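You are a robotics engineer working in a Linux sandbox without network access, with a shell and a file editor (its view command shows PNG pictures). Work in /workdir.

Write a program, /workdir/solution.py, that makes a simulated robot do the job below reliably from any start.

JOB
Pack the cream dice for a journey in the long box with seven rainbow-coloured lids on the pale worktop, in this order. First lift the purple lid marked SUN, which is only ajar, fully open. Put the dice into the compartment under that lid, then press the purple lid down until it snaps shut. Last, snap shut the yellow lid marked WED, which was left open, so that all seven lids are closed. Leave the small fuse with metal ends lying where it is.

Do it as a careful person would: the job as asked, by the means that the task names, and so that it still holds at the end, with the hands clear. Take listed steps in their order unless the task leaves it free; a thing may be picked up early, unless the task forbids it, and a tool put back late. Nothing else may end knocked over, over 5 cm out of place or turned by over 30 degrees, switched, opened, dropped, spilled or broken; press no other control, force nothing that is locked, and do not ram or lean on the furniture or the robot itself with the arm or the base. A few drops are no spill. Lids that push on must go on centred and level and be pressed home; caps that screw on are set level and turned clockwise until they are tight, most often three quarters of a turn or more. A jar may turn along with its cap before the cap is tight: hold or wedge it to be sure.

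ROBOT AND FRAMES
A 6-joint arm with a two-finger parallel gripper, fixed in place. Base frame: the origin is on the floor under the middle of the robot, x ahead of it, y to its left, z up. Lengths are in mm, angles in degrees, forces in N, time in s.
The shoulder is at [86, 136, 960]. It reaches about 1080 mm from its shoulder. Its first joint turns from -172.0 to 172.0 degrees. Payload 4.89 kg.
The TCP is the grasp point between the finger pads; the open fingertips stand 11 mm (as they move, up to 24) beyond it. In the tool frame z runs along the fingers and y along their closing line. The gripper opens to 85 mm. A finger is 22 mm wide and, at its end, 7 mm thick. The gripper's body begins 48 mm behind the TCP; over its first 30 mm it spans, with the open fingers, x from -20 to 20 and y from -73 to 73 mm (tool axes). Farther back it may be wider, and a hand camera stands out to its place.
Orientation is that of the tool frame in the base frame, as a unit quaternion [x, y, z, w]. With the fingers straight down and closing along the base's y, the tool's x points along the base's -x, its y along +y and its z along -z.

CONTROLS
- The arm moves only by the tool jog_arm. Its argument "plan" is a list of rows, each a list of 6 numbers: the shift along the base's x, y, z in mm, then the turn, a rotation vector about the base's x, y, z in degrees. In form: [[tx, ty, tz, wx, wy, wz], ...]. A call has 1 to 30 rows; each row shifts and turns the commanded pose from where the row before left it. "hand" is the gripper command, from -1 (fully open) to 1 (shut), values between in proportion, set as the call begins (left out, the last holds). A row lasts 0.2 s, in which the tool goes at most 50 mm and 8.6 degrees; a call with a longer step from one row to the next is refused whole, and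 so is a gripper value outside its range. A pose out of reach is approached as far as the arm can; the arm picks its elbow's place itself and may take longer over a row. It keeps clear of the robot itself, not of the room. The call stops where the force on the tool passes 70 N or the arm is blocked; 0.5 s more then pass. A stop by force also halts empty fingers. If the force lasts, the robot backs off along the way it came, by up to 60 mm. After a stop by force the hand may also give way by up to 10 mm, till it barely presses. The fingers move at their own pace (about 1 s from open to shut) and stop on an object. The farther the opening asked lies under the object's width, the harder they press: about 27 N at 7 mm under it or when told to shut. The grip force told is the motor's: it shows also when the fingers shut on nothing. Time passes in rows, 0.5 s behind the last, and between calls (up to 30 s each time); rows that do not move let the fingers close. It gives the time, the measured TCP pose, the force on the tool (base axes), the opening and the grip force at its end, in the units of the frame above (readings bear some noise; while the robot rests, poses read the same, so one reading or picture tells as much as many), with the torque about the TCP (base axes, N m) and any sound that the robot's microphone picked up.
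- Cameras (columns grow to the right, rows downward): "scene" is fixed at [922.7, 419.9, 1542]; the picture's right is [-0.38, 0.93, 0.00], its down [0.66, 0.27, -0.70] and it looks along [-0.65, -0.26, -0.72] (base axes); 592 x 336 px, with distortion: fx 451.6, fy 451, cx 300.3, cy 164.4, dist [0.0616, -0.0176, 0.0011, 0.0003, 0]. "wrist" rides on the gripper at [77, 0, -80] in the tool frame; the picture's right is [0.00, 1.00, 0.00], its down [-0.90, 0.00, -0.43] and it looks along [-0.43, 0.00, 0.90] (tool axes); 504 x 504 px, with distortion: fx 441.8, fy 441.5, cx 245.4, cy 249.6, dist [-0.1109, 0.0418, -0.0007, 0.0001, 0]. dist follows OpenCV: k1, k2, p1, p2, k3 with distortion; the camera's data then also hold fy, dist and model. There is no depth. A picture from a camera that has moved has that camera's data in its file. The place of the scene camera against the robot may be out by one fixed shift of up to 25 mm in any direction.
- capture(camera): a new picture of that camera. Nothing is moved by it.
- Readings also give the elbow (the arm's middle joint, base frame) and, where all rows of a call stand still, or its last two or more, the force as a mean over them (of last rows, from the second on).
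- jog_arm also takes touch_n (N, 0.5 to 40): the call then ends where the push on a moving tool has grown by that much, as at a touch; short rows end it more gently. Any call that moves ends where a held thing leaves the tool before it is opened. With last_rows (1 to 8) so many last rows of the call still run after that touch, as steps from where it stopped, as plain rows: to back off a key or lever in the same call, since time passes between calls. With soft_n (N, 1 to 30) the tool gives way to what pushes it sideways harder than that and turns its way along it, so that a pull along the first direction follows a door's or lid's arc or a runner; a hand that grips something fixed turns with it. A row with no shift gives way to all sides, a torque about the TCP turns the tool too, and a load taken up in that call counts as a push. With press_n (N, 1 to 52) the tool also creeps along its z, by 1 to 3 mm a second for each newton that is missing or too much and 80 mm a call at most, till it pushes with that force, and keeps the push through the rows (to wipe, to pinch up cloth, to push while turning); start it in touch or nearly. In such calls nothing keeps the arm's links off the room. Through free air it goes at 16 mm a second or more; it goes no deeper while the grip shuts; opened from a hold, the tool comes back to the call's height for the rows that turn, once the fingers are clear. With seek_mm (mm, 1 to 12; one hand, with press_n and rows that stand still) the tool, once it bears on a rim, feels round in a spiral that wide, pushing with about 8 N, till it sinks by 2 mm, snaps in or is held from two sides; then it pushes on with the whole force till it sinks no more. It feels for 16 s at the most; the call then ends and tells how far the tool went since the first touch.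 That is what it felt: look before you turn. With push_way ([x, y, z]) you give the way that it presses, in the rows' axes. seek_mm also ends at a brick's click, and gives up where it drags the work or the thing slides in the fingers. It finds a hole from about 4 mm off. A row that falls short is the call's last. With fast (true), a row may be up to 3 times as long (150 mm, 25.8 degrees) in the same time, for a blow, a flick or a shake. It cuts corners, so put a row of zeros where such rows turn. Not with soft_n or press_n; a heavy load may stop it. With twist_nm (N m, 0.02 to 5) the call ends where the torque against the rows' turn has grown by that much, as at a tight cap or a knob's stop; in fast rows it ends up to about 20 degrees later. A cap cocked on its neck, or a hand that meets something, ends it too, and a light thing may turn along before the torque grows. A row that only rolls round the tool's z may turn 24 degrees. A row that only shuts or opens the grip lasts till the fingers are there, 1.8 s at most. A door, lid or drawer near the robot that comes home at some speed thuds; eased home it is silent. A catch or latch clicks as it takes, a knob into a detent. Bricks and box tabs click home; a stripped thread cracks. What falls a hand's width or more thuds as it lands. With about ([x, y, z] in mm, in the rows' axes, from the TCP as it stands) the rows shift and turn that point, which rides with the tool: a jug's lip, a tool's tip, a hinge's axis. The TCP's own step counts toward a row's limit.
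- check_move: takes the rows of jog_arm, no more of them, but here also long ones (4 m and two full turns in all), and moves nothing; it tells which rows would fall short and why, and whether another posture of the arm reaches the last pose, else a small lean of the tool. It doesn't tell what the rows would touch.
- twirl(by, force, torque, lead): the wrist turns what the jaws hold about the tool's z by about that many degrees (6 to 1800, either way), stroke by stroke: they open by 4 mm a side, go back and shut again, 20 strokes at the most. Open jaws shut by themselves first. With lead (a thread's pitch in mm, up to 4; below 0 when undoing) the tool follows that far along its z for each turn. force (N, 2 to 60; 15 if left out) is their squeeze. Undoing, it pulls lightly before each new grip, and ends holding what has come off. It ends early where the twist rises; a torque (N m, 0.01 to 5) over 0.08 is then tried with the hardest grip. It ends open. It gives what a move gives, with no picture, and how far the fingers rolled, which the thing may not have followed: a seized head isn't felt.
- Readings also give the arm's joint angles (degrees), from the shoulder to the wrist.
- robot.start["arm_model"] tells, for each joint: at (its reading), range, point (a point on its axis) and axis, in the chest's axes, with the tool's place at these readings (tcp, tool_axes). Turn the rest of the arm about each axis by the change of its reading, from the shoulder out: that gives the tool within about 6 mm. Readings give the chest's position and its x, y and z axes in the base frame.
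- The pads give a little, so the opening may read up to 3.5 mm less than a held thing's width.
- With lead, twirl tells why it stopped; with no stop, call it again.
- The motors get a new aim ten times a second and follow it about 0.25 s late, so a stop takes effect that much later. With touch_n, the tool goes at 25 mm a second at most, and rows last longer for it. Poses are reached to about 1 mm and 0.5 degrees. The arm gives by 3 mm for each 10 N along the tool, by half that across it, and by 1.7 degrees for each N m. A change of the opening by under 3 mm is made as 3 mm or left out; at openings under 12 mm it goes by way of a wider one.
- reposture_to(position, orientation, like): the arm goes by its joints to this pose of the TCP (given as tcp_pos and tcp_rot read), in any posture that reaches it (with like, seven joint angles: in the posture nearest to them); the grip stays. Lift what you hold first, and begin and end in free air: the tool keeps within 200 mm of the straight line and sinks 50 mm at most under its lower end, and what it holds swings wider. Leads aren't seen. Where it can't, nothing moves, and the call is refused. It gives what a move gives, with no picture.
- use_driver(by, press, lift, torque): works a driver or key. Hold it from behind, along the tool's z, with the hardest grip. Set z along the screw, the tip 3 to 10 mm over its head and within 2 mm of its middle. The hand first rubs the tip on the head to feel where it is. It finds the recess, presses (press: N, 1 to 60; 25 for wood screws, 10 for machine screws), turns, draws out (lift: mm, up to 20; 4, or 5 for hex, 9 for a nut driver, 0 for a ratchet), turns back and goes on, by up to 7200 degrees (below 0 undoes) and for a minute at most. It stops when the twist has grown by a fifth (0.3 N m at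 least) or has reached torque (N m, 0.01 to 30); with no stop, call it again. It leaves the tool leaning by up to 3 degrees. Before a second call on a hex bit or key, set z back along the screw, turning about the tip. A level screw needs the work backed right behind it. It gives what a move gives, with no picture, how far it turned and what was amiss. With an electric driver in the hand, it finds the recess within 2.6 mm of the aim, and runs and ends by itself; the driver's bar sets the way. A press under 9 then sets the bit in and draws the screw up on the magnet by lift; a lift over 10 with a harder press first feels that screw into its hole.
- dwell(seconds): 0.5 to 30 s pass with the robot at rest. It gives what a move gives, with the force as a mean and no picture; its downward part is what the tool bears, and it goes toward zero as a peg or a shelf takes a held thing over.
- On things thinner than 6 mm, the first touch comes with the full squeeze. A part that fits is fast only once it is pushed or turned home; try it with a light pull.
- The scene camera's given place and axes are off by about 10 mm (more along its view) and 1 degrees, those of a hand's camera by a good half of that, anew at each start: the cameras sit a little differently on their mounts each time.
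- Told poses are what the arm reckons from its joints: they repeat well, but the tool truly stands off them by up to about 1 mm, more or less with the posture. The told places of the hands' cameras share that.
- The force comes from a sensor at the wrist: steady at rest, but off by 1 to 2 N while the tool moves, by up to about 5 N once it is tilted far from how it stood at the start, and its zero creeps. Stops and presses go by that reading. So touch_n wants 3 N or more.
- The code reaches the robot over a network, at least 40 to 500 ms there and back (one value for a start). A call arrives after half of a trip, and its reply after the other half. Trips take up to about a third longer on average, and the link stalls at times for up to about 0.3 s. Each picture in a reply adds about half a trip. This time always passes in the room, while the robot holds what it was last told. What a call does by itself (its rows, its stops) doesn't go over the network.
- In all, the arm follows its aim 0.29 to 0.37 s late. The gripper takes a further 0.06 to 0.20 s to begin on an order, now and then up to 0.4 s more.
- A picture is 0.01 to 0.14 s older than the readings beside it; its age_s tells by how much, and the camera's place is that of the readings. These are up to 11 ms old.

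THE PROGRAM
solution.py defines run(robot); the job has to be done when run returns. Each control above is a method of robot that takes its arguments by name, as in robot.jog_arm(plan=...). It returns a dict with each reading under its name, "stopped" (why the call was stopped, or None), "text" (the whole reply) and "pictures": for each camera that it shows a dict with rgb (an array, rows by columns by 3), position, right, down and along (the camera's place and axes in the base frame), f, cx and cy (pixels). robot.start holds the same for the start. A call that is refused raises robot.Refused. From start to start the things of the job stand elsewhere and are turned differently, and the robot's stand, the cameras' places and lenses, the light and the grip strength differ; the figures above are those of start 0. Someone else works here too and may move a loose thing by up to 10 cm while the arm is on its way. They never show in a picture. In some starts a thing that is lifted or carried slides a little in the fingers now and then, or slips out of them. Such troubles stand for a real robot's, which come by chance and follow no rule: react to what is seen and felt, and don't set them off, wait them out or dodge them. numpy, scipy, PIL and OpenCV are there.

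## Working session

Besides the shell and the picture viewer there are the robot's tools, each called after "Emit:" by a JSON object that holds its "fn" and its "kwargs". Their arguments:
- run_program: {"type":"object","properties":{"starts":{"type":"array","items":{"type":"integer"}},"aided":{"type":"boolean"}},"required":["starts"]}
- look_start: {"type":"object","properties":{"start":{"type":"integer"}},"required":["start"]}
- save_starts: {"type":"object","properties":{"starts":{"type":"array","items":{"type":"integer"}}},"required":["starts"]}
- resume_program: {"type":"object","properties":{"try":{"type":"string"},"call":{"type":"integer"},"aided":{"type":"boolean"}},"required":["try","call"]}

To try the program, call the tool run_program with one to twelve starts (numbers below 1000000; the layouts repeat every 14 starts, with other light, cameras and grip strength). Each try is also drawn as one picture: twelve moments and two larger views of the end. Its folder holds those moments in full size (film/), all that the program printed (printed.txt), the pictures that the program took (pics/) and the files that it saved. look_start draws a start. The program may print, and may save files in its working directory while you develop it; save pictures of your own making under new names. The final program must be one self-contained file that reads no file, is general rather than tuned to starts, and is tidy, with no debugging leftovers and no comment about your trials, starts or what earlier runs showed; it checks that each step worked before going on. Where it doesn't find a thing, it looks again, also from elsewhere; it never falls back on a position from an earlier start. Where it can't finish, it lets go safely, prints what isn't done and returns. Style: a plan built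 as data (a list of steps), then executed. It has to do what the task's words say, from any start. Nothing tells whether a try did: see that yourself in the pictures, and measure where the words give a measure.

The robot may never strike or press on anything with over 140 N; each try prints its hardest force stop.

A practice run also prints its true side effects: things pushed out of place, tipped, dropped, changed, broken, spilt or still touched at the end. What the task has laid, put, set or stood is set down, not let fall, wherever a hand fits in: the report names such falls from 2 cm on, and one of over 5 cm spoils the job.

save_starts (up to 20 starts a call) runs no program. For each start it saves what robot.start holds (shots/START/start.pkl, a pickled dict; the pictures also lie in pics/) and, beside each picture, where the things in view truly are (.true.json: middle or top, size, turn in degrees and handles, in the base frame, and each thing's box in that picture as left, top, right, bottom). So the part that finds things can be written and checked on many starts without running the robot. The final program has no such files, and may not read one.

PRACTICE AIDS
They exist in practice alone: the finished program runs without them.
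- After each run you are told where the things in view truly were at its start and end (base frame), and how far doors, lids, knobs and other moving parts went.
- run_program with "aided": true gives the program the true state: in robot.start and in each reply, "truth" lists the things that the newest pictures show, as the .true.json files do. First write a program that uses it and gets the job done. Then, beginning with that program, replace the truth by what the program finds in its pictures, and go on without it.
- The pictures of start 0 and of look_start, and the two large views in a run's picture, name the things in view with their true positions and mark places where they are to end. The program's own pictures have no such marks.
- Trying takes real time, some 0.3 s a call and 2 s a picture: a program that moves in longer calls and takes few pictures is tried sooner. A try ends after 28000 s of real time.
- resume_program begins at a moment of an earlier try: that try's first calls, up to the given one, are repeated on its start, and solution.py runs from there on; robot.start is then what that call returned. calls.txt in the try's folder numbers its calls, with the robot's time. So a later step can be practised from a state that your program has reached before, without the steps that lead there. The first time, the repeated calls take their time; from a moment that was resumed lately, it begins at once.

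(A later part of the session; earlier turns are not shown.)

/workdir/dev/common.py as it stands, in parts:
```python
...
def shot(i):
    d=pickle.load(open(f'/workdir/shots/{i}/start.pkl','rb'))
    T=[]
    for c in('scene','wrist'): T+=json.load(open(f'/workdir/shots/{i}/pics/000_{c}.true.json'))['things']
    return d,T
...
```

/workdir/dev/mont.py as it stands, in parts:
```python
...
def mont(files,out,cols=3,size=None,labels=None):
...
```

```bash
cd /workdir && ls -la . dev runs && cat dev/p1_base.py
```

```text
.:
total 3376
drwxr-xr-x  7 agent agent    4096 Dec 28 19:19 .
drwxr-xr-x 22 root  root     4096 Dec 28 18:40 ..
drwxr-xr-x  2 agent agent    4096 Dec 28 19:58 dev
-rw-r--r--  1 agent agent 1663588 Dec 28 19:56 m.png
-rw-r--r--  1 agent agent 1037693 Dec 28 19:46 m_scene.png
-rw-r--r--  1 agent agent  709357 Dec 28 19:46 m_wrist.png
drwxr-xr-x  2 agent agent    4096 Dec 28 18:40 pics
drwxr-xr-x  9 agent agent    4096 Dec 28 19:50 runs
drwxr-xr-x 56 agent agent    4096 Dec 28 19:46 shots
-rw-r--r--  1 agent agent    6113 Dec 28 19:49 solution.py
drwxr-xr-x  3 agent agent    4096 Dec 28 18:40 start0

dev:
total 56
drwxr-xr-x 2 agent agent  4096 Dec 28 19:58 .
drwxr-xr-x 7 agent agent  4096 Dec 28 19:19 ..
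-rw-r--r-- 1 agent agent  6113 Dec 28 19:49 aided1.py
-rw-r--r-- 1 agent agent  1175 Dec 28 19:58 common.py
-rw-r--r-- 1 agent agent   753 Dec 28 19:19 mont.py
-rw-r--r-- 1 agent agent  2380 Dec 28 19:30 motion.py
-rw-r--r-- 1 agent agent  4467 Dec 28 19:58 p1_base.py
-rw-r--r-- 1 agent agent 11767 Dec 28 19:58 p2_vision.py
-rw-r--r-- 1 agent agent   577 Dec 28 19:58 t_find.py
-rw-r--r-- 1 agent agent   263 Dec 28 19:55 v0.py

runs:
total 36
drwxr-xr-x 9 agent agent 4096 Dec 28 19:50 .
drwxr-xr-x 7 agent agent 4096 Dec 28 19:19 ..
drwxr-xr-x 4 agent agent 4096 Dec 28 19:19 002_start4
drwxr-xr-x 4 agent agent 4096 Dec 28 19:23 003_start6
drwxr-xr-x 4 agent agent 4096 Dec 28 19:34 004_start6
drwxr-xr-x 4 agent agent 4096 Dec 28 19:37 005_start6
drwxr-xr-x 4 agent agent 4096 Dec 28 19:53 008_start0
drwxr-xr-x 4 agent agent 4096 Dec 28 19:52 008_start1
drwxr-xr-x 4 agent agent 4096 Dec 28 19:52 008_start2
"""Pack the dice into the SUN compartment of the pill box and snap the open lids shut.

The scene camera gives a first idea of where things are. The wrist camera, calibrated
against the box's lids, measures the box, the lids and the dice before and after each step.
Lengths are in mm and angles in degrees.
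"""
from collections import namedtuple
from itertools import product

import cv2
import numpy as np
from scipy.ndimage import map_coordinates, maximum_filter
from scipy.optimize import least_squares
from scipy.spatial.transform import Rotation

# The box's frame stands on the worktop under the middle of the SUN compartment:
# u runs from MON to SUN, v from the lids' tabs to their hinges, z up.
Lid = namedtuple("Lid", "name u hue")
LIDS = MON, TUE, WED, THU, FRI, SAT, SUN = tuple(
    Lid(name, 26.0 * (i - 6), hue) for i, (name, hue) in enumerate(
        [("MON", -4), ("TUE", 36), ("WED", 54), ("THU", 138), ("FRI", 198), ("SAT", 238), ("SUN", 283)]))
SHUT_LIDS = (MON, TUE, THU, FRI, SAT)
BOX_MIDDLE = -78.0
RIM, FLOOR = 22.0, 4.0
HINGE_V, HINGE_Z = 21.0, 23.0
LID_HALF_WIDTH, LID_LENGTH, LID_THICKNESS = 12.3, 42.0, 2.7
TAB_HALF_WIDTH, TAB_END = 7.0, 46.0
LID_TOP = HINGE_Z + LID_THICKNESS
FULLY_OPEN = 125.0
DICE, DICE_ROUNDING = 18.0, 2.5

# The hand, in the tool's frame.
STROKE = 85.0
TIP = 23.7
PAD_HALF_WIDTH, PAD_THICKNESS = 11.0, 6.6

X, Y, Z = np.eye(3)
Pose = namedtuple("Pose", "position axes")


class Trouble(Exception):
    """A step didn't go as it should."""


# ---------------------------------------------------------------- geometry

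def unit(vectors):
    return vectors / np.maximum(np.linalg.norm(vectors, axis=-1, keepdims=True), 1e-9)


def turn(rotation_vectors):
    return Rotation.from_rotvec(np.radians(rotation_vectors)).as_matrix()


def turn_between(axes, other):
    return np.degrees(Rotation.from_matrix(other @ axes.T).as_rotvec())


def wrap(angle, period=360.0):
    return (angle + period / 2) % period - period / 2


def bearing(vector):
    return np.degrees(np.arctan2(vector[1], vector[0]))


def grid(*axes):
    return np.array(list(product(*axes)), float)


def climb(score, start, steps, rounds):
    """Pattern search for the best parameters; score takes one row of them per guess."""
    best, steps = np.array(start, float), np.array(steps, float)
    moves = grid(*[(0, -1, 1)] * len(best))
    for _ in range(rounds):
        values = score(best + moves * steps)
        i = int(np.argmax(values))
        best, value = best + moves[i] * steps, values[i]
        steps = steps * (0.5 if i == 0 else 0.9)
    return best, float(value)


class Box:
    """Where the pill box stands."""

    def __init__(self, x, y, z, yaw):
        self.origin, self.yaw = np.array([x, y, z], float), float(yaw)
        self.axes = turn(Z * yaw)
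        self.u, self.v = self.axes[:, 0], self.axes[:, 1]

    @property
    def parameters(self):
        return np.append(self.origin, self.yaw)

    def to_base(self, points):
        return self.origin + np.asarray(points, float) @ self.axes.T

    def to_box(self, points):
        return (points - self.origin) @ self.axes

    def gap_to(self, other):
        ends = [(0, 0, 0), (MON.u, 0, 0)]
        return np.linalg.norm(self.to_base(ends) - other.to_base(ends), axis=1).max()


def lid_points(lid, angle, points):
    """Box-frame places of points given as (across the lid, out from its hinge, off its underside)."""
    across, out, off = np.moveaxis(np.asarray(points, float), -1, 0)
    cos, sin = np.cos(np.radians(angle)), np.sin(np.radians(angle))
    return np.stack(np.broadcast_arrays(
        lid.u + across, HINGE_V - out * cos + off * sin, HINGE_Z + out * sin + off * cos), -1)


def hand_blocks(opening):
    """Blocks (low corner, high corner) that enclose the fingers, their links, the body and the camera."""
    tip, inner = TIP - 12.7 * (opening / STROKE) ** 3, opening / 2
    blocks = [((-40, -60, -200), (40, 60, -60)), ((40, -25, -112), (108, 25, -68))]
    for half_width, thickness, back, front in ((PAD_HALF_WIDTH, PAD_THICKNESS, 38, 0), (8, 13.5, 42, 6),
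                                               (16, 22, 54, 40), (20, 40, 85, 52)):
        blocks.append(((-half_width, inner, tip - back), (half_width, inner + thickness, tip - front)))
        blocks.append(((-half_width, -inner - thickness, tip - back), (half_width, -inner, tip - front)))
    return np.array(blocks, float)


def corners(block):
    return grid(*block.T)
```

```bash
cd /workdir && cat dev/p2_vision.py && cat dev/common.py dev/t_find.py dev/mont.py
```

```text
# ---------------------------------------------------------------- pictures

class View:
    """One picture with its camera. Colours are scaled so that the worktop is grey and reads about 1."""

    def __init__(self, picture, tool=None, opening=STROKE, mount=np.zeros(6)):
        rgb = picture["rgb"].astype(np.float32)
        red, green, blue = np.moveaxis(rgb / self._worktop_colour(rgb), 2, 0)
        brightest = np.maximum(np.maximum(red, green), blue) + 0.1
        self.chroma = ((red - (green + blue) / 2) + 0.866j * (green - blue)) / brightest
        self.light = (red + green + blue) / 3
        self.yellow = ((red + green) / 2 - blue) / brightest
        self.focal = np.array([picture["f"], picture.get("fy", picture["f"])])
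        self.centre = np.array([picture["cx"], picture["cy"]])
        self.distortion = np.array(picture.get("dist", np.zeros(5)), float)
        told_axes = np.column_stack([picture[name] for name in ("right", "down", "along")])
        self.told = Pose(np.array(picture["position"], float), Rotation.from_matrix(told_axes).as_matrix())
        self.tool = tool
        self.remount(mount)
        self.unhidden = np.ones(self.light.shape, np.uint8)
        if tool is not None:
            self._hide_fingers(opening, 6 if mount.any() else 22)

    @staticmethod
    def _worktop_colour(rgb):
        pixels = rgb.reshape(-1, 3)[::5]
        high, low = pixels.max(1), pixels.min(1)
        pale = (high < 252) & (high - low < 0.35 * high)
        if pale.sum() < 100:
            return np.full(3, max(np.median(high), 1), np.float32)
        pale = pixels[pale]
        pale = pale[pale.sum(1) >= np.percentile(pale.sum(1), 55)]
        return np.median(pale / pale.mean(1, keepdims=True), 0) * np.percentile(pixels.mean(1), 70)

    def _hide_fingers(self, opening, margin):
        for block in hand_blocks(opening)[2:]:
            pixels = self.project(self.tool.position + corners(block) @ self.tool.axes.T)
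            cv2.fillConvexPoly(self.unhidden, cv2.convexHull(np.round(pixels).astype(np.int32)), 0)
        self.unhidden = cv2.erode(self.unhidden, np.ones((2 * margin + 1,) * 2, np.uint8))

    def remount(self, mount):
        """Correct the camera's told place by a shift and a turn in its own axes."""
        self.position = self.told.position + self.told.axes @ mount[:3]
        self.axes = self.told.axes @ turn(mount[3:])

    def project(self, points):
        local = (points - self.position) @ self.axes
        depth = np.maximum(local[..., 2], 1.0)
        x, y = np.clip(local[..., 0] / depth, -1.5, 1.5), np.clip(local[..., 1] / depth, -1.5, 1.5)
        k1, k2, p1, p2, k3 = self.distortion
        r2 = np.minimum(x * x + y * y, 1.2)
        radial = 1 + r2 * (k1 + r2 * (k2 + r2 * k3))
        return self.centre + self.focal * np.stack([
            x * radial + 2 * p1 * x * y + p2 * (r2 + 2 * x * x),
            y * radial + 2 * p2 * x * y + p1 * (r2 + 2 * y * y)], -1)

    def at_height(self, pixels, z):
        """The points at height z that these pixels show."""
        flat = (np.array(pixels, float).reshape(-1, 1, 2) - self.centre) / self.focal
        flat = cv2.undistortPoints(flat, np.eye(3), self.distortion).reshape(-1, 2)
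        rays = np.column_stack([flat, np.ones(len(flat))]) @ self.axes.T
        return self.position + rays * ((z - self.position[2]) / np.minimum(rays[:, 2], -0.05))[:, None]

    def shows(self, pixels):
        return sample(self.unhidden, pixels, order=0, mode="constant") > 0

    def tint(self, lid):
        """How much each pixel has the colour of this lid, from 0 to 1."""
        off_hue = wrap(np.degrees(np.angle(self.chroma)) - lid.hue)
        return np.clip((np.abs(self.chroma) - 0.04) / 0.07, 0, 1) * np.exp(-(off_hue / 19) ** 4)


def sample(image, pixels, order=1, mode="nearest"):
    return map_coordinates(image, [pixels[..., 1], pixels[..., 0]], order=order, mode=mode)


def blur(image, sigma):
    return cv2.GaussianBlur(image.astype(np.float32), (0, 0), float(sigma))


def peaks(image, spacing, count):
    rows, columns = np.nonzero((image == maximum_filter(image, int(spacing))) & (image > 0))
    order = np.argsort(-image[rows, columns])[:count]
    return np.column_stack([columns[order], rows[order]])


# ---------------------------------------------------------------- seeing the box

def find_box(view, heights):
    """Search a picture for the row of coloured lids on a worktop at one of these heights."""
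    tints = {lid: blur(view.tint(lid), 1.0) for lid in SHUT_LIDS}
    spots = np.vstack([grid((-8, 8), (-16, -11, 11, 16), [LID_TOP]), grid((-6, 6), (-38, 34), [LID_TOP])])
    weights = np.r_[np.full(8, 1 / 8), np.full(4, -1 / 4)]

    def score(guesses):
        axes, total = turn(guesses[:, 3:] * Z), 0
        for lid in SHUT_LIDS:
            pixels = view.project(guesses[:, None, :3] + (spots + X * lid.u) @ axes.transpose(0, 2, 1))
            total = total + sample(tints[lid], pixels, mode="constant") @ weights
        return total / len(SHUT_LIDS)

    def placed(anchor, pixel, rows):
        """Guesses from rows of (pixel shift, worktop height, yaw) of one lid's middle."""
        middle = view.at_height(pixel + rows[:, :2], rows[:, 2] + LID_TOP)
        return np.column_stack([middle - turn(rows[:, 3:] * Z) @ (anchor.u, 0, LID_TOP), rows[:, 3]])

    size = view.focal[0] * 26 / max(0.8 * (view.position[2] - np.mean(heights)) / -view.axes[2, 2], 100)
    rows = grid([0], [0], heights, np.arange(0, 360, 5))
    found = []
    for anchor in (TUE, THU, FRI):
        blobs = blur(tints[anchor], 0.45 * size) - blur(tints[anchor], 1.3 * size)
        for pixel in peaks(blobs - 0.02, size, 4):
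            values = score(placed(anchor, pixel, rows))
            found.append((values.max(), anchor, pixel, rows[np.argmax(values)]))
    best, best_value = None, 0.4
    for _, anchor, pixel, row in sorted(found, key=lambda f: -f[0])[:4]:
        steps = (size / 5, size / 5, np.ptp(heights) / 12, 3)
        row, value = climb(lambda r: score(placed(anchor, pixel, r)), row, steps, 10)
        if value > best_value:
            best, best_value = Box(*placed(anchor, pixel, row[None])[0]), value
    return best


def lid_edges():
    """Points on the borders of the lids that stay shut: place, outward normal, colour within and beyond."""
    edges = []
    for lid in SHUT_LIDS:
        borders = [(u, HINGE_V + BACK, Y, None) for u in np.linspace(-9, 9, 5)]
        borders += [(u, HINGE_V - LID_LENGTH, -Y, None) for u in (-9.7, 9.7)]
        borders += [(u, HINGE_V - TAB_END, -Y, None) for u in (-4, 0, 4)]
        for side in (-1, 1):
            borders.append((side * TAB_HALF_WIDTH, HINGE_V - TAB_END + 1.8, side * X, None))
            neighbour = next((other for other in SHUT_LIDS if other.u == lid.u + 26 * side), None)
            if neighbour is None or side > 0:
                borders += [(side * (13 if neighbour else LID_HALF_WIDTH), v, side * X, neighbour)
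                            for v in (-17, -14, -11, 11, 14, 17)]
        for u, v, normal, neighbour in borders:
            beyond = np.exp(1j * np.radians(neighbour.hue)) if neighbour else 0
            edges.append(((lid.u + u, v, LID_TOP - LID_THICKNESS / 2), normal,
                          np.exp(1j * np.radians(lid.hue)), beyond))
    return [np.array(column) for column in zip(*edges)]

BACK=0.0; BULGE=1.0
EDGES = lid_edges()


def match_edges(view, box, reach):
    """Find the lids' borders within reach (mm) of where box puts them: model points, pixels, pixel normals."""
    points, normals, within, beyond = EDGES
    facing = np.sum((box.to_box(view.position) - points) * normals, 1) > 0
    points = points + np.outer(np.where(facing, -BULGE, BULGE) * (beyond == 0), Z)
    pixels = view.project(box.to_base(points))
    tangents = unit(view.project(box.to_base(points + np.cross(normals, Z))) - pixels)
    across = np.column_stack([-tangents[:, 1], tangents[:, 0]])
    scale = np.sum((view.project(box.to_base(points + normals)) - pixels) * across, 1)
    across *= np.sign(scale)[:, None]
    offsets = np.outer(np.abs(scale) * reach + 2.0, np.linspace(-1, 1, 33))
    lines = pixels[:, None] + offsets[..., None] * across[:, None]
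    colours = sum(sample(view.chroma, lines + shift * tangents[:, None]) for shift in (-1, 0, 1)) / 3
    contrast = (within - beyond) / np.abs(within - beyond)
    drops = np.maximum(-np.diff((colours * np.conj(contrast)[:, None]).real, axis=1), 0)
    steepest = np.maximum(drops - 0.3 * drops.max(1, keepdims=True), 0) + 1e-12
    middles = (offsets[:, 1:] + offsets[:, :-1]) / 2
    shift = np.sum(steepest * middles, 1) / steepest.sum(1)
    inside = colours[:, :8].mean(1) * np.conj(within)
    good = (view.shows(lines).all(1) & (drops.sum(1) > 0.06)
            & (inside.real > 0.05) & (np.abs(np.angle(inside, deg=True)) < 22))
    return points[good], (pixels + shift[:, None] * across)[good], across[good]


def edge_misfit(view, box, match):
    points, pixels, across = match
    return np.sum((view.project(box.to_base(points)) - pixels) * across, 1)


def fit_box(view, box, free=(0, 1, 3)):
    """Refine the free parameters of box on one picture; None if the picture doesn't bear it out."""
    free = list(free)

    def varied(change):
        parameters = box.parameters
        parameters[free] += change
        return Box(*parameters)

    for reach in (3.0, 2.0, 1.0):
        match = match_edges(view, box, reach)
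        if len(match[0]) < 14:
            return None
        fit = least_squares(lambda c: np.r_[edge_misfit(view, varied(c), match), 0.05 * c],
                            np.zeros(len(free)), loss="soft_l1", f_scale=0.5)
        box = varied(fit.x)
    fitting = np.abs(edge_misfit(view, box, match)) < 1.5
    return box if fitting.sum() >= 14 and fitting.mean() > 0.7 else None


def calibrate(views, boxes):
    """Fit the wrist camera's mount and one box to pictures from several sides; also gives the worst misfit."""
    def misfits(parameters):
        for view in views:
            view.remount(parameters[:6])
        return [edge_misfit(view, Box(*parameters[6:]), match) for view, match in zip(views, matches)]

    def residuals(parameters):
        return np.concatenate(misfits(parameters) + [parameters[:3] / 5, parameters[3:6] / 0.7])

    parameters = np.r_[np.zeros(6), boxes[-1].parameters]
    for _ in range(3):
        matches = [match_edges(view, box, 1.0) for view, box in zip(views, boxes)]
        parameters = least_squares(residuals, parameters, loss="soft_l1", f_scale=0.5, x_scale="jac").x
        worst = max(np.median(np.abs(misfit)) if len(misfit) else np.inf for misfit in misfits(parameters))
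        boxes = [Box(*parameters[6:])] * len(views)
    return parameters[:6], boxes[0], worst


def lid_angle(view, box, lid):
    """How far a lid stands open: the angle at which its outline covers its colour best. None if unseen."""
    tint = view.tint(lid) * view.unhidden
    plate = grid((-LID_HALF_WIDTH, LID_HALF_WIDTH), (0, LID_LENGTH), (0, LID_THICKNESS))
    tab = grid((-TAB_HALF_WIDTH, TAB_HALF_WIDTH), (LID_LENGTH, TAB_END), (0, LID_THICKNESS))
    angles, gains, cover = np.arange(-4, FULLY_OPEN + 6), [], []
    for angle in angles:
        mask = np.zeros(tint.shape, np.uint8)
        for block in (plate, tab):
            pixels = view.project(box.to_base(lid_points(lid, angle, block)))
            cv2.fillConvexPoly(mask, cv2.convexHull(np.round(16 * pixels).astype(np.int32)), 1, shift=4)
        covered = tint[(mask & view.unhidden) > 0]
        gains.append(np.sum(covered - 0.4))
        cover.append(covered.mean() if len(covered) > 300 else 0)
    best = int(np.argmax(gains))
    return float(angles[best]) if cover[best] > 0.5 else None

import pickle,json,sys,numpy as np,cv2,glob
sys.path.insert(0,'/workdir/dev')
from mont import mont
days=['Monday','Tuesday','Wednesday','Thursday','Friday','Saturday','Sunday']
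def true_box(things):
    T={t['name']:t for t in things}; A=[];B=[]
    for k,d in enumerate(days):
        t=T.get(f'morning pill box {d} lid')
        if t:
            u=26*(k-6); th=np.radians(t['now']); c,s=np.cos(th),np.sin(th)
            A+=[(u,21),(u,21-22*c+1*s),(u,21-44*c)]; B+=[t['pivot'][:2],t['centre'][:2],t['handles'][0][:2]]
    if 'pill box' in T: A.append((0,0));B.append(T['pill box']['top'][:2])
    if 'morning pill box' in T: A.append((-78,0));B.append(T['morning pill box']['centre'][:2])
    a=np.array(A,float)@[1,1j]; b=np.array(B,float)@[1,1j]
    r=np.sum((b-b.mean())*np.conj(a-a.mean())); r/=abs(r); o=b.mean()-r*a.mean()
    return np.array([o.real,o.imag,910,np.degrees(np.angle(r))])
def shot(i):
    d=pickle.load(open(f'/workdir/shots/{i}/start.pkl','rb'))
    T=[]
    for c in('scene','wrist'): T+=json.load(open(f'/workdir/shots/{i}/pics/000_{c}.true.json'))['things']
    return d,T
def thing(T,name):
    for t in T:
        if t['name']==name: return t
from common import *
import time
exec(open('dev/p1_base.py').read()+open('dev/p2_vision.py').read())
for i in range(54):
    d,T=shot(i); tb=Box(*true_box(T)); s=f'{i:2d}'
    for cam in('scene','wrist'):
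        t=time.time()
        v=View(d['pictures'][cam],None if cam=='scene' else Pose(np.array(d['tcp_pos']),Rotation.from_quat(d['tcp_rot']).as_matrix()))
        b=find_box(v,np.arange(760,1061,25))
        s+='  |  '+(f"{(b.to_base((-78,0,0))-tb.to_base((-78,0,0))).round(0)} {wrap(b.yaw-tb.yaw):.1f}" if b else 'none').ljust(26)+f' {time.time()-t:.2f}s'
    print(s)
import sys,cv2,numpy as np
def mont(files,out,cols=3,size=None,labels=None):
    ims=[cv2.imread(f) if isinstance(f,str) else f for f in files]
    if size: ims=[cv2.resize(i,size,interpolation=cv2.INTER_AREA if size[0]<i.shape[1] else cv2.INTER_CUBIC) for i in ims]
    h=max(i.shape[0] for i in ims); w=max(i.shape[1] for i in ims)
    rows=-(-len(ims)//cols); M=np.zeros((h*rows,w*cols,3),np.uint8)
    for k,i in enumerate(ims):
        y,x=h*(k//cols),w*(k%cols); M[y:y+i.shape[0],x:x+i.shape[1]]=i
        cv2.putText(M,str(labels[k] if labels else k),(x+4,y+16),0,0.5,(0,0,255),1,cv2.LINE_AA)
    cv2.imwrite(out,M)
if __name__=='__main__':
    fs=sys.argv[3:]
    mont(fs,sys.argv[1],int(sys.argv[2]),labels=[f.split('/')[-1][:-4] for f in fs])
```

```bash
cd /workdir && cat dev/aided1.py && cat dev/motion.py
```

```text
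import numpy as np, pickle, json
from scipy.spatial.transform import Rotation as Rot
Z=np.array([0,0,1.])
STD=('t:','tcp_','wrist_','gripper_w','grip_f','joint','elbow','chest')
def down(yaw):
    """tool pointing down, its x (camera side) along the heading yaw"""
    c,s=np.cos(np.radians(yaw)),np.sin(np.radians(yaw))
    return np.array([[c,s,0],[s,-c,0],[0,0,-1.]])
class Arm:
    def __init__(s,robot):
        s.r=robot; s.last=robot.start; s.log=[]; s.cp=s.p; s.cR=s.R
    @property
    def p(s): return np.array(s.last['tcp_pos'],float)
    @property
    def R(s): return Rot.from_quat(s.last['tcp_rot']).as_matrix()
    def jog(s,rows,**k):
        rows=[[float(x) for x in r] for r in rows]
        for i in range(0,len(rows),30):
            s.last=s.r.jog_arm(plan=rows[i:i+30],**k)
            for r in rows[i:i+30]:
                s.cp=s.cp+r[:3]; s.cR=Rot.from_rotvec(np.radians(r[3:])).as_matrix()@s.cR
            if s.last['stopped']:
                s.cp=s.p; break
        l=s.last
        print('t',l['t'],'p',l['tcp_pos'],'err',(s.p-s.cp).round(1),np.degrees(Rot.from_matrix(s.R@s.cR.T).as_rotvec()).round(2),'F',l['wrist_force'],'w',l['gripper_width'],[x for x in l['text'].split('\n') if not x.startswith(STD)])
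        return s.last
    def go(s,p,R=None,step=40,**k):
        R=s.cR if R is None else R
        d=np.array(p)-s.cp; w=np.degrees(Rot.from_matrix(R@s.cR.T).as_rotvec())
        n=int(max(1,np.ceil(np.linalg.norm(d)/step),np.ceil(np.linalg.norm(w)/8)))
        return s.jog([np.r_[d,w]/n]*n,**k)
    def path(s,pts,**k):
        cur=s.cp; rows=[]
        for p in pts: rows.append(np.r_[p-cur,0,0,0]); cur=p
        return s.jog(rows,**k)
    def snap(s,cam='wrist',tag=''):
        r=s.r.capture(camera=cam)
        s.log.append(dict(tag=tag,cam=cam,pic=r['pictures'][cam],p=s.p,R=s.R,w=s.last['gripper_width'],truth=r.get('truth')))
        return r
    def save(s): pickle.dump(s.log,open('log.pkl','wb'))
def thing(r,name):
    for t in r['truth']:
        if t['name']==name: return t
def frame(r):
    c=thing(r,'pill box'); l=thing(r,'morning pill box Sunday lid'); w=thing(r,'morning pill box Wednesday lid')
    u=np.array(l['pivot'])-np.array(w['pivot']); u[2]=0; u/=np.linalg.norm(u); v=np.array([-u[1],u[0],0])
    S=(np.array(c['top'])+np.array(l['pivot'])-21*v)/2; S[2]=910
    return S,u,v,np.degrees(np.arctan2(u[1],u[0]))
CAM=np.array([77,0,-80.]); ALONG=np.array([-.4296,0,.903]); TIP=23.7
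def wrap(x): return (x+180)%360-180
def run(robot):
    a=Arm(robot)
    try: job(robot,a)
    finally: a.save()
def job(robot,a):
    def tell(tag):
        r=a.snap(tag=tag)
        print('   ',tag,[(t['name'][-13:-4],t.get('now',t.get('top',t.get('centre'))),t.get('yaw','')) for t in r['truth'] if any(k in t['name'] for k in('Sunday','Wednes','dice')) or t['name']=='pill box'])
        return r
    S,u,v,yaw=frame(robot.start)
    home=np.degrees(np.arctan2(-S[1],-S[0]))%360+15
    def pick(h,n): return min([home+wrap(h+360/n*i-home) for i in range(n)],key=lambda x:abs(x-home))
    def P(uu,vv,zz): return S+uu*u+vv*v+zz*Z
    def arc(t,r): return 21-r*np.cos(np.radians(t)), 23+r*np.sin(np.radians(t))
    def lean(ax,d,R): return Rot.from_rotvec(ax*np.radians(d)).as_matrix()@R
    def look(p,R,d,tag,hand=-1):
        a.go(p-R@(CAM+d*ALONG),R,hand=hand); return tell(tag)
    hA,hB=pick(yaw,2),pick(yaw+90,2); RA,RB=down(hA),down(hB)
    M=P(-65,0,26)
    a.go(a.cp,down((180+hA)/2))
    look(M,RA,330,'sA330'); look(M,RA,190,'sA190')
    look(M,lean(u,18,RA),200,'sA+'); look(M,lean(u,-18,RA),200,'sA-')
    look(M,RB,190,'sB190'); look(M,lean(u,-18,RB),200,'sB-'); look(M,lean(u,18,RB),200,'sB+')
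    al=np.radians(15); RT=lean(u,15,RB); sg=np.sign(RB[:,0]@v)
    off=RT@np.array([11*sg,0,TIP])
    def E(vv,zz): return P(0,vv,zz)-off
    def face(t,d,gap=0):
        vv,zz=arc(t,46); return E(vv+d*np.sin(al)-gap*np.cos(al),zz-d*np.cos(al)-gap*np.sin(al))
    a.go(face(35,-25,5),RT,hand=1); tell('preopen')
    a.go(face(35,11,5),step=8)
    a.path([face(35,11,2.5),face(35,11,0)]+[face(t,11-3*(t-35)/40) for t in range(40,76,5)]+[E(*arc(t,38)) for t in list(range(80,126,5))+[126.5]])
    a.go(E(30,90),step=20)
    r=look(P(-13,10,30),RA,190,'opened')
    S,u,v,yaw=frame(r)
    D=np.array(thing(robot.start,'wooden dice')['centre']); d=thing(robot.start,'wooden dice')
    a.go(a.cp+80*Z)
    hD=pick(d['yaw'],4)
    look(D,down(home),330,'d330'); r=look(D,down(home),200,'d200')
    for i in range(3):
        d=thing(r,'wooden dice') or d; D=np.array(d['centre']); hD=pick(d['yaw'],4)
        a.go(D+Z*(9+TIP+18),down(hD),hand=1-2*34/85); r=tell('dnear')
        if np.linalg.norm(thing(r,'wooden dice')['centre']-D)<2: break
        a.go(a.cp+60*Z); r=look(np.array(thing(r,'wooden dice')['centre']),down(home),200,'d200')
    a.go(D+Z*(9-7.5+TIP),step=8); tell('daround')
    a.jog([[0]*6],hand=1); tell('grip')
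    a.go(a.cp+15*Z,step=15); tell('lift15')
    a.go(a.cp+65*Z,step=20); tell('lift')
    a.go(P(0,0,90+TIP),RA,step=30); tell('over90')
    a.go(P(0,0,45+TIP),step=15); r=tell('over45')
    e=np.array(thing(r,'wooden dice')['centre'])-a.p; print('HELD',(a.R.T@e).round(1))
    a.go(P(0,0,12+TIP),step=3,touch_n=3); print('DOWN tip',a.p[2]-TIP-910); tell('in')
    w=a.last['gripper_width']
    a.jog([[0]*6],hand=1-2*(w+4)/85); tell('release')
    a.go(P(0,0,80+TIP),step=10)
    r=look(P(0,0,20),RA,170,'placedA')
    r=look(P(-13,0,20),RB,190,'placedB')
    off=RB@np.array([-11*sg,0,TIP])
    for uu,t0 in ((0,125),(-104,110)):
        S,u,v,yaw=frame(r)
        def C(t,r,gap=0,d=0):
            vv,zz=arc(t,r); s,c=np.sin(np.radians(t)),np.cos(np.radians(t))
            return P(uu,vv+2.7*s+gap,zz+2.7*c-d)-off
        a.go(C(t0,46,5,-25),RB,hand=1); tell('behind')
        a.go(C(t0,46,5,10),step=10)
        a.path([C(t,46,0,10-2*(t0-t)/(t0-90)) for t in range(t0,89,-5)]+[C(t,38) for t in range(85,9,-5)])
        a.go(C(0,38)-6*Z,step=2,touch_n=10); print('PRESS tip',a.p[2]-TIP-910)
        a.go(a.cp+80*Z,step=20)
        r=look(P(-52,0,26),RA if uu else RB,200,'closed')
    a.go(a.cp+80*Z); a.snap('scene','end')
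import numpy as np, pickle, json
from scipy.spatial.transform import Rotation as Rot
Z=np.array([0,0,1.])
STD=('t:','tcp_','wrist_','gripper_w','grip_f','joint','elbow','chest')
def down(yaw):
    """tool pointing down, its x (camera side) along the heading yaw"""
    c,s=np.cos(np.radians(yaw)),np.sin(np.radians(yaw))
    return np.array([[c,s,0],[s,-c,0],[0,0,-1.]])
class Arm:
    def __init__(s,robot):
        s.r=robot; s.last=robot.start; s.log=[]; s.cp=s.p; s.cR=s.R
    @property
    def p(s): return np.array(s.last['tcp_pos'],float)
    @property
    def R(s): return Rot.from_quat(s.last['tcp_rot']).as_matrix()
    def jog(s,rows,**k):
        rows=[[float(x) for x in r] for r in rows]
        for i in range(0,len(rows),30):
            s.last=s.r.jog_arm(plan=rows[i:i+30],**k)
            for r in rows[i:i+30]:
                s.cp=s.cp+r[:3]; s.cR=Rot.from_rotvec(np.radians(r[3:])).as_matrix()@s.cR
            if s.last['stopped']:
                s.cp=s.p; break
        l=s.last
        print('t',l['t'],'p',l['tcp_pos'],'err',(s.p-s.cp).round(1),np.degrees(Rot.from_matrix(s.R@s.cR.T).as_rotvec()).round(2),'F',l['wrist_force'],'w',l['gripper_width'],[x for x in l['text'].split('\n') if not x.startswith(STD)])
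        return s.last
    def go(s,p,R=None,step=40,**k):
        R=s.cR if R is None else R
        d=np.array(p)-s.cp; w=np.degrees(Rot.from_matrix(R@s.cR.T).as_rotvec())
        n=int(max(1,np.ceil(np.linalg.norm(d)/step),np.ceil(np.linalg.norm(w)/8)))
        return s.jog([np.r_[d,w]/n]*n,**k)
    def path(s,pts,**k):
        cur=s.cp; rows=[]
        for p in pts: rows.append(np.r_[p-cur,0,0,0]); cur=p
        return s.jog(rows,**k)
    def snap(s,cam='wrist',tag=''):
        r=s.r.capture(camera=cam)
        s.log.append(dict(tag=tag,cam=cam,pic=r['pictures'][cam],p=s.p,R=s.R,w=s.last['gripper_width'],truth=r.get('truth')))
        return r
    def save(s): pickle.dump(s.log,open('log.pkl','wb'))
def thing(r,name):
    for t in r['truth']:
        if t['name']==name: return t
def frame(r):
    c=thing(r,'pill box'); l=thing(r,'morning pill box Sunday lid'); w=thing(r,'morning pill box Wednesday lid')
    u=np.array(l['pivot'])-np.array(w['pivot']); u[2]=0; u/=np.linalg.norm(u); v=np.array([-u[1],u[0],0])
    S=(np.array(c['top'])+np.array(l['pivot'])-21*v)/2; S[2]=910
    return S,u,v,np.degrees(np.arctan2(u[1],u[0]))
```

View /workdir/start0/pics/000_scene.png

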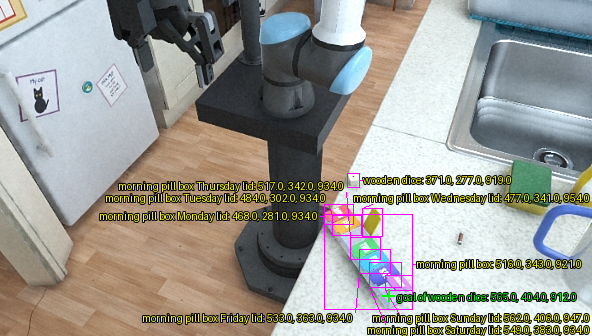

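```bash
cd /workdir && cat > dev/t1.py <<'E'
from common import *
L=pickle.load(open('runs/008_start0/log.pkl','rb'))
L=[l for l in L if l['cam']=='wrist']
print([l['tag'] for l in L])
mont([l['pic']['rgb'][...,::-1].copy() for l in L[:20]],'m.png',5,(336,336),[l['tag'] for l in L[:20]])
ims=[];lab=[]
for i in (15,16,25,29):
    d,T=shot(i); ims.append(cv2.resize(d['pictures']['scene']['rgb'][...,::-1].copy(),None,fx=1.4,fy=1.4)); lab.append(i)
mont(ims,'m2.png',2,None,lab)
E
PYTHONPATH=dev python3 dev/t1.py
```

```text
Traceback (most recent call last):
  File "/workdir/dev/t1.py", line 1, in <module>
    from common import *
  File "/workdir/dev/common.py", line 1, in <module>
    import pickle,json,sys,numpy as np,cv2,glob
ModuleNotFoundError: No module named 'cv2'
```

View /workdir/m.png

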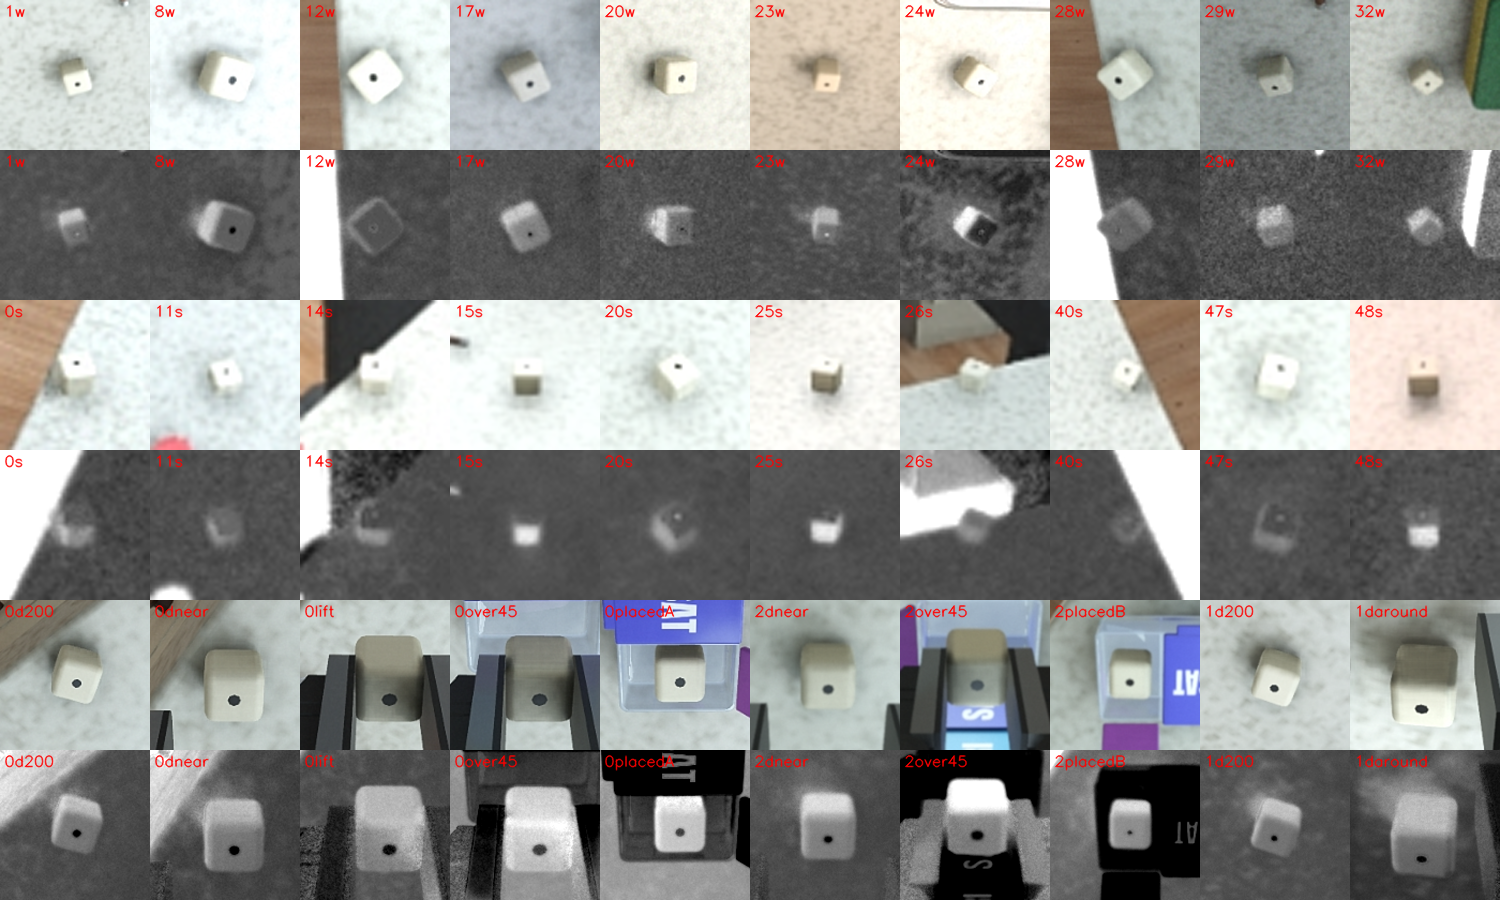

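View /workdir/m2.png

```text
The path /workdir/m2.png does not exist. Please provide a valid path.
```

```bash
cd /workdir && python3 dev/t1.py
```

```text
['sA330', 'sA190', 'sA+', 'sA-', 'sB190', 'sB-', 'sB+', 'preopen', 'opened', 'd330', 'd200', 'dnear', 'daround', 'grip', 'lift15', 'lift', 'over90', 'over45', 'in', 'release', 'placedA', 'placedB', 'behind', 'closed', 'behind', 'closed']
```

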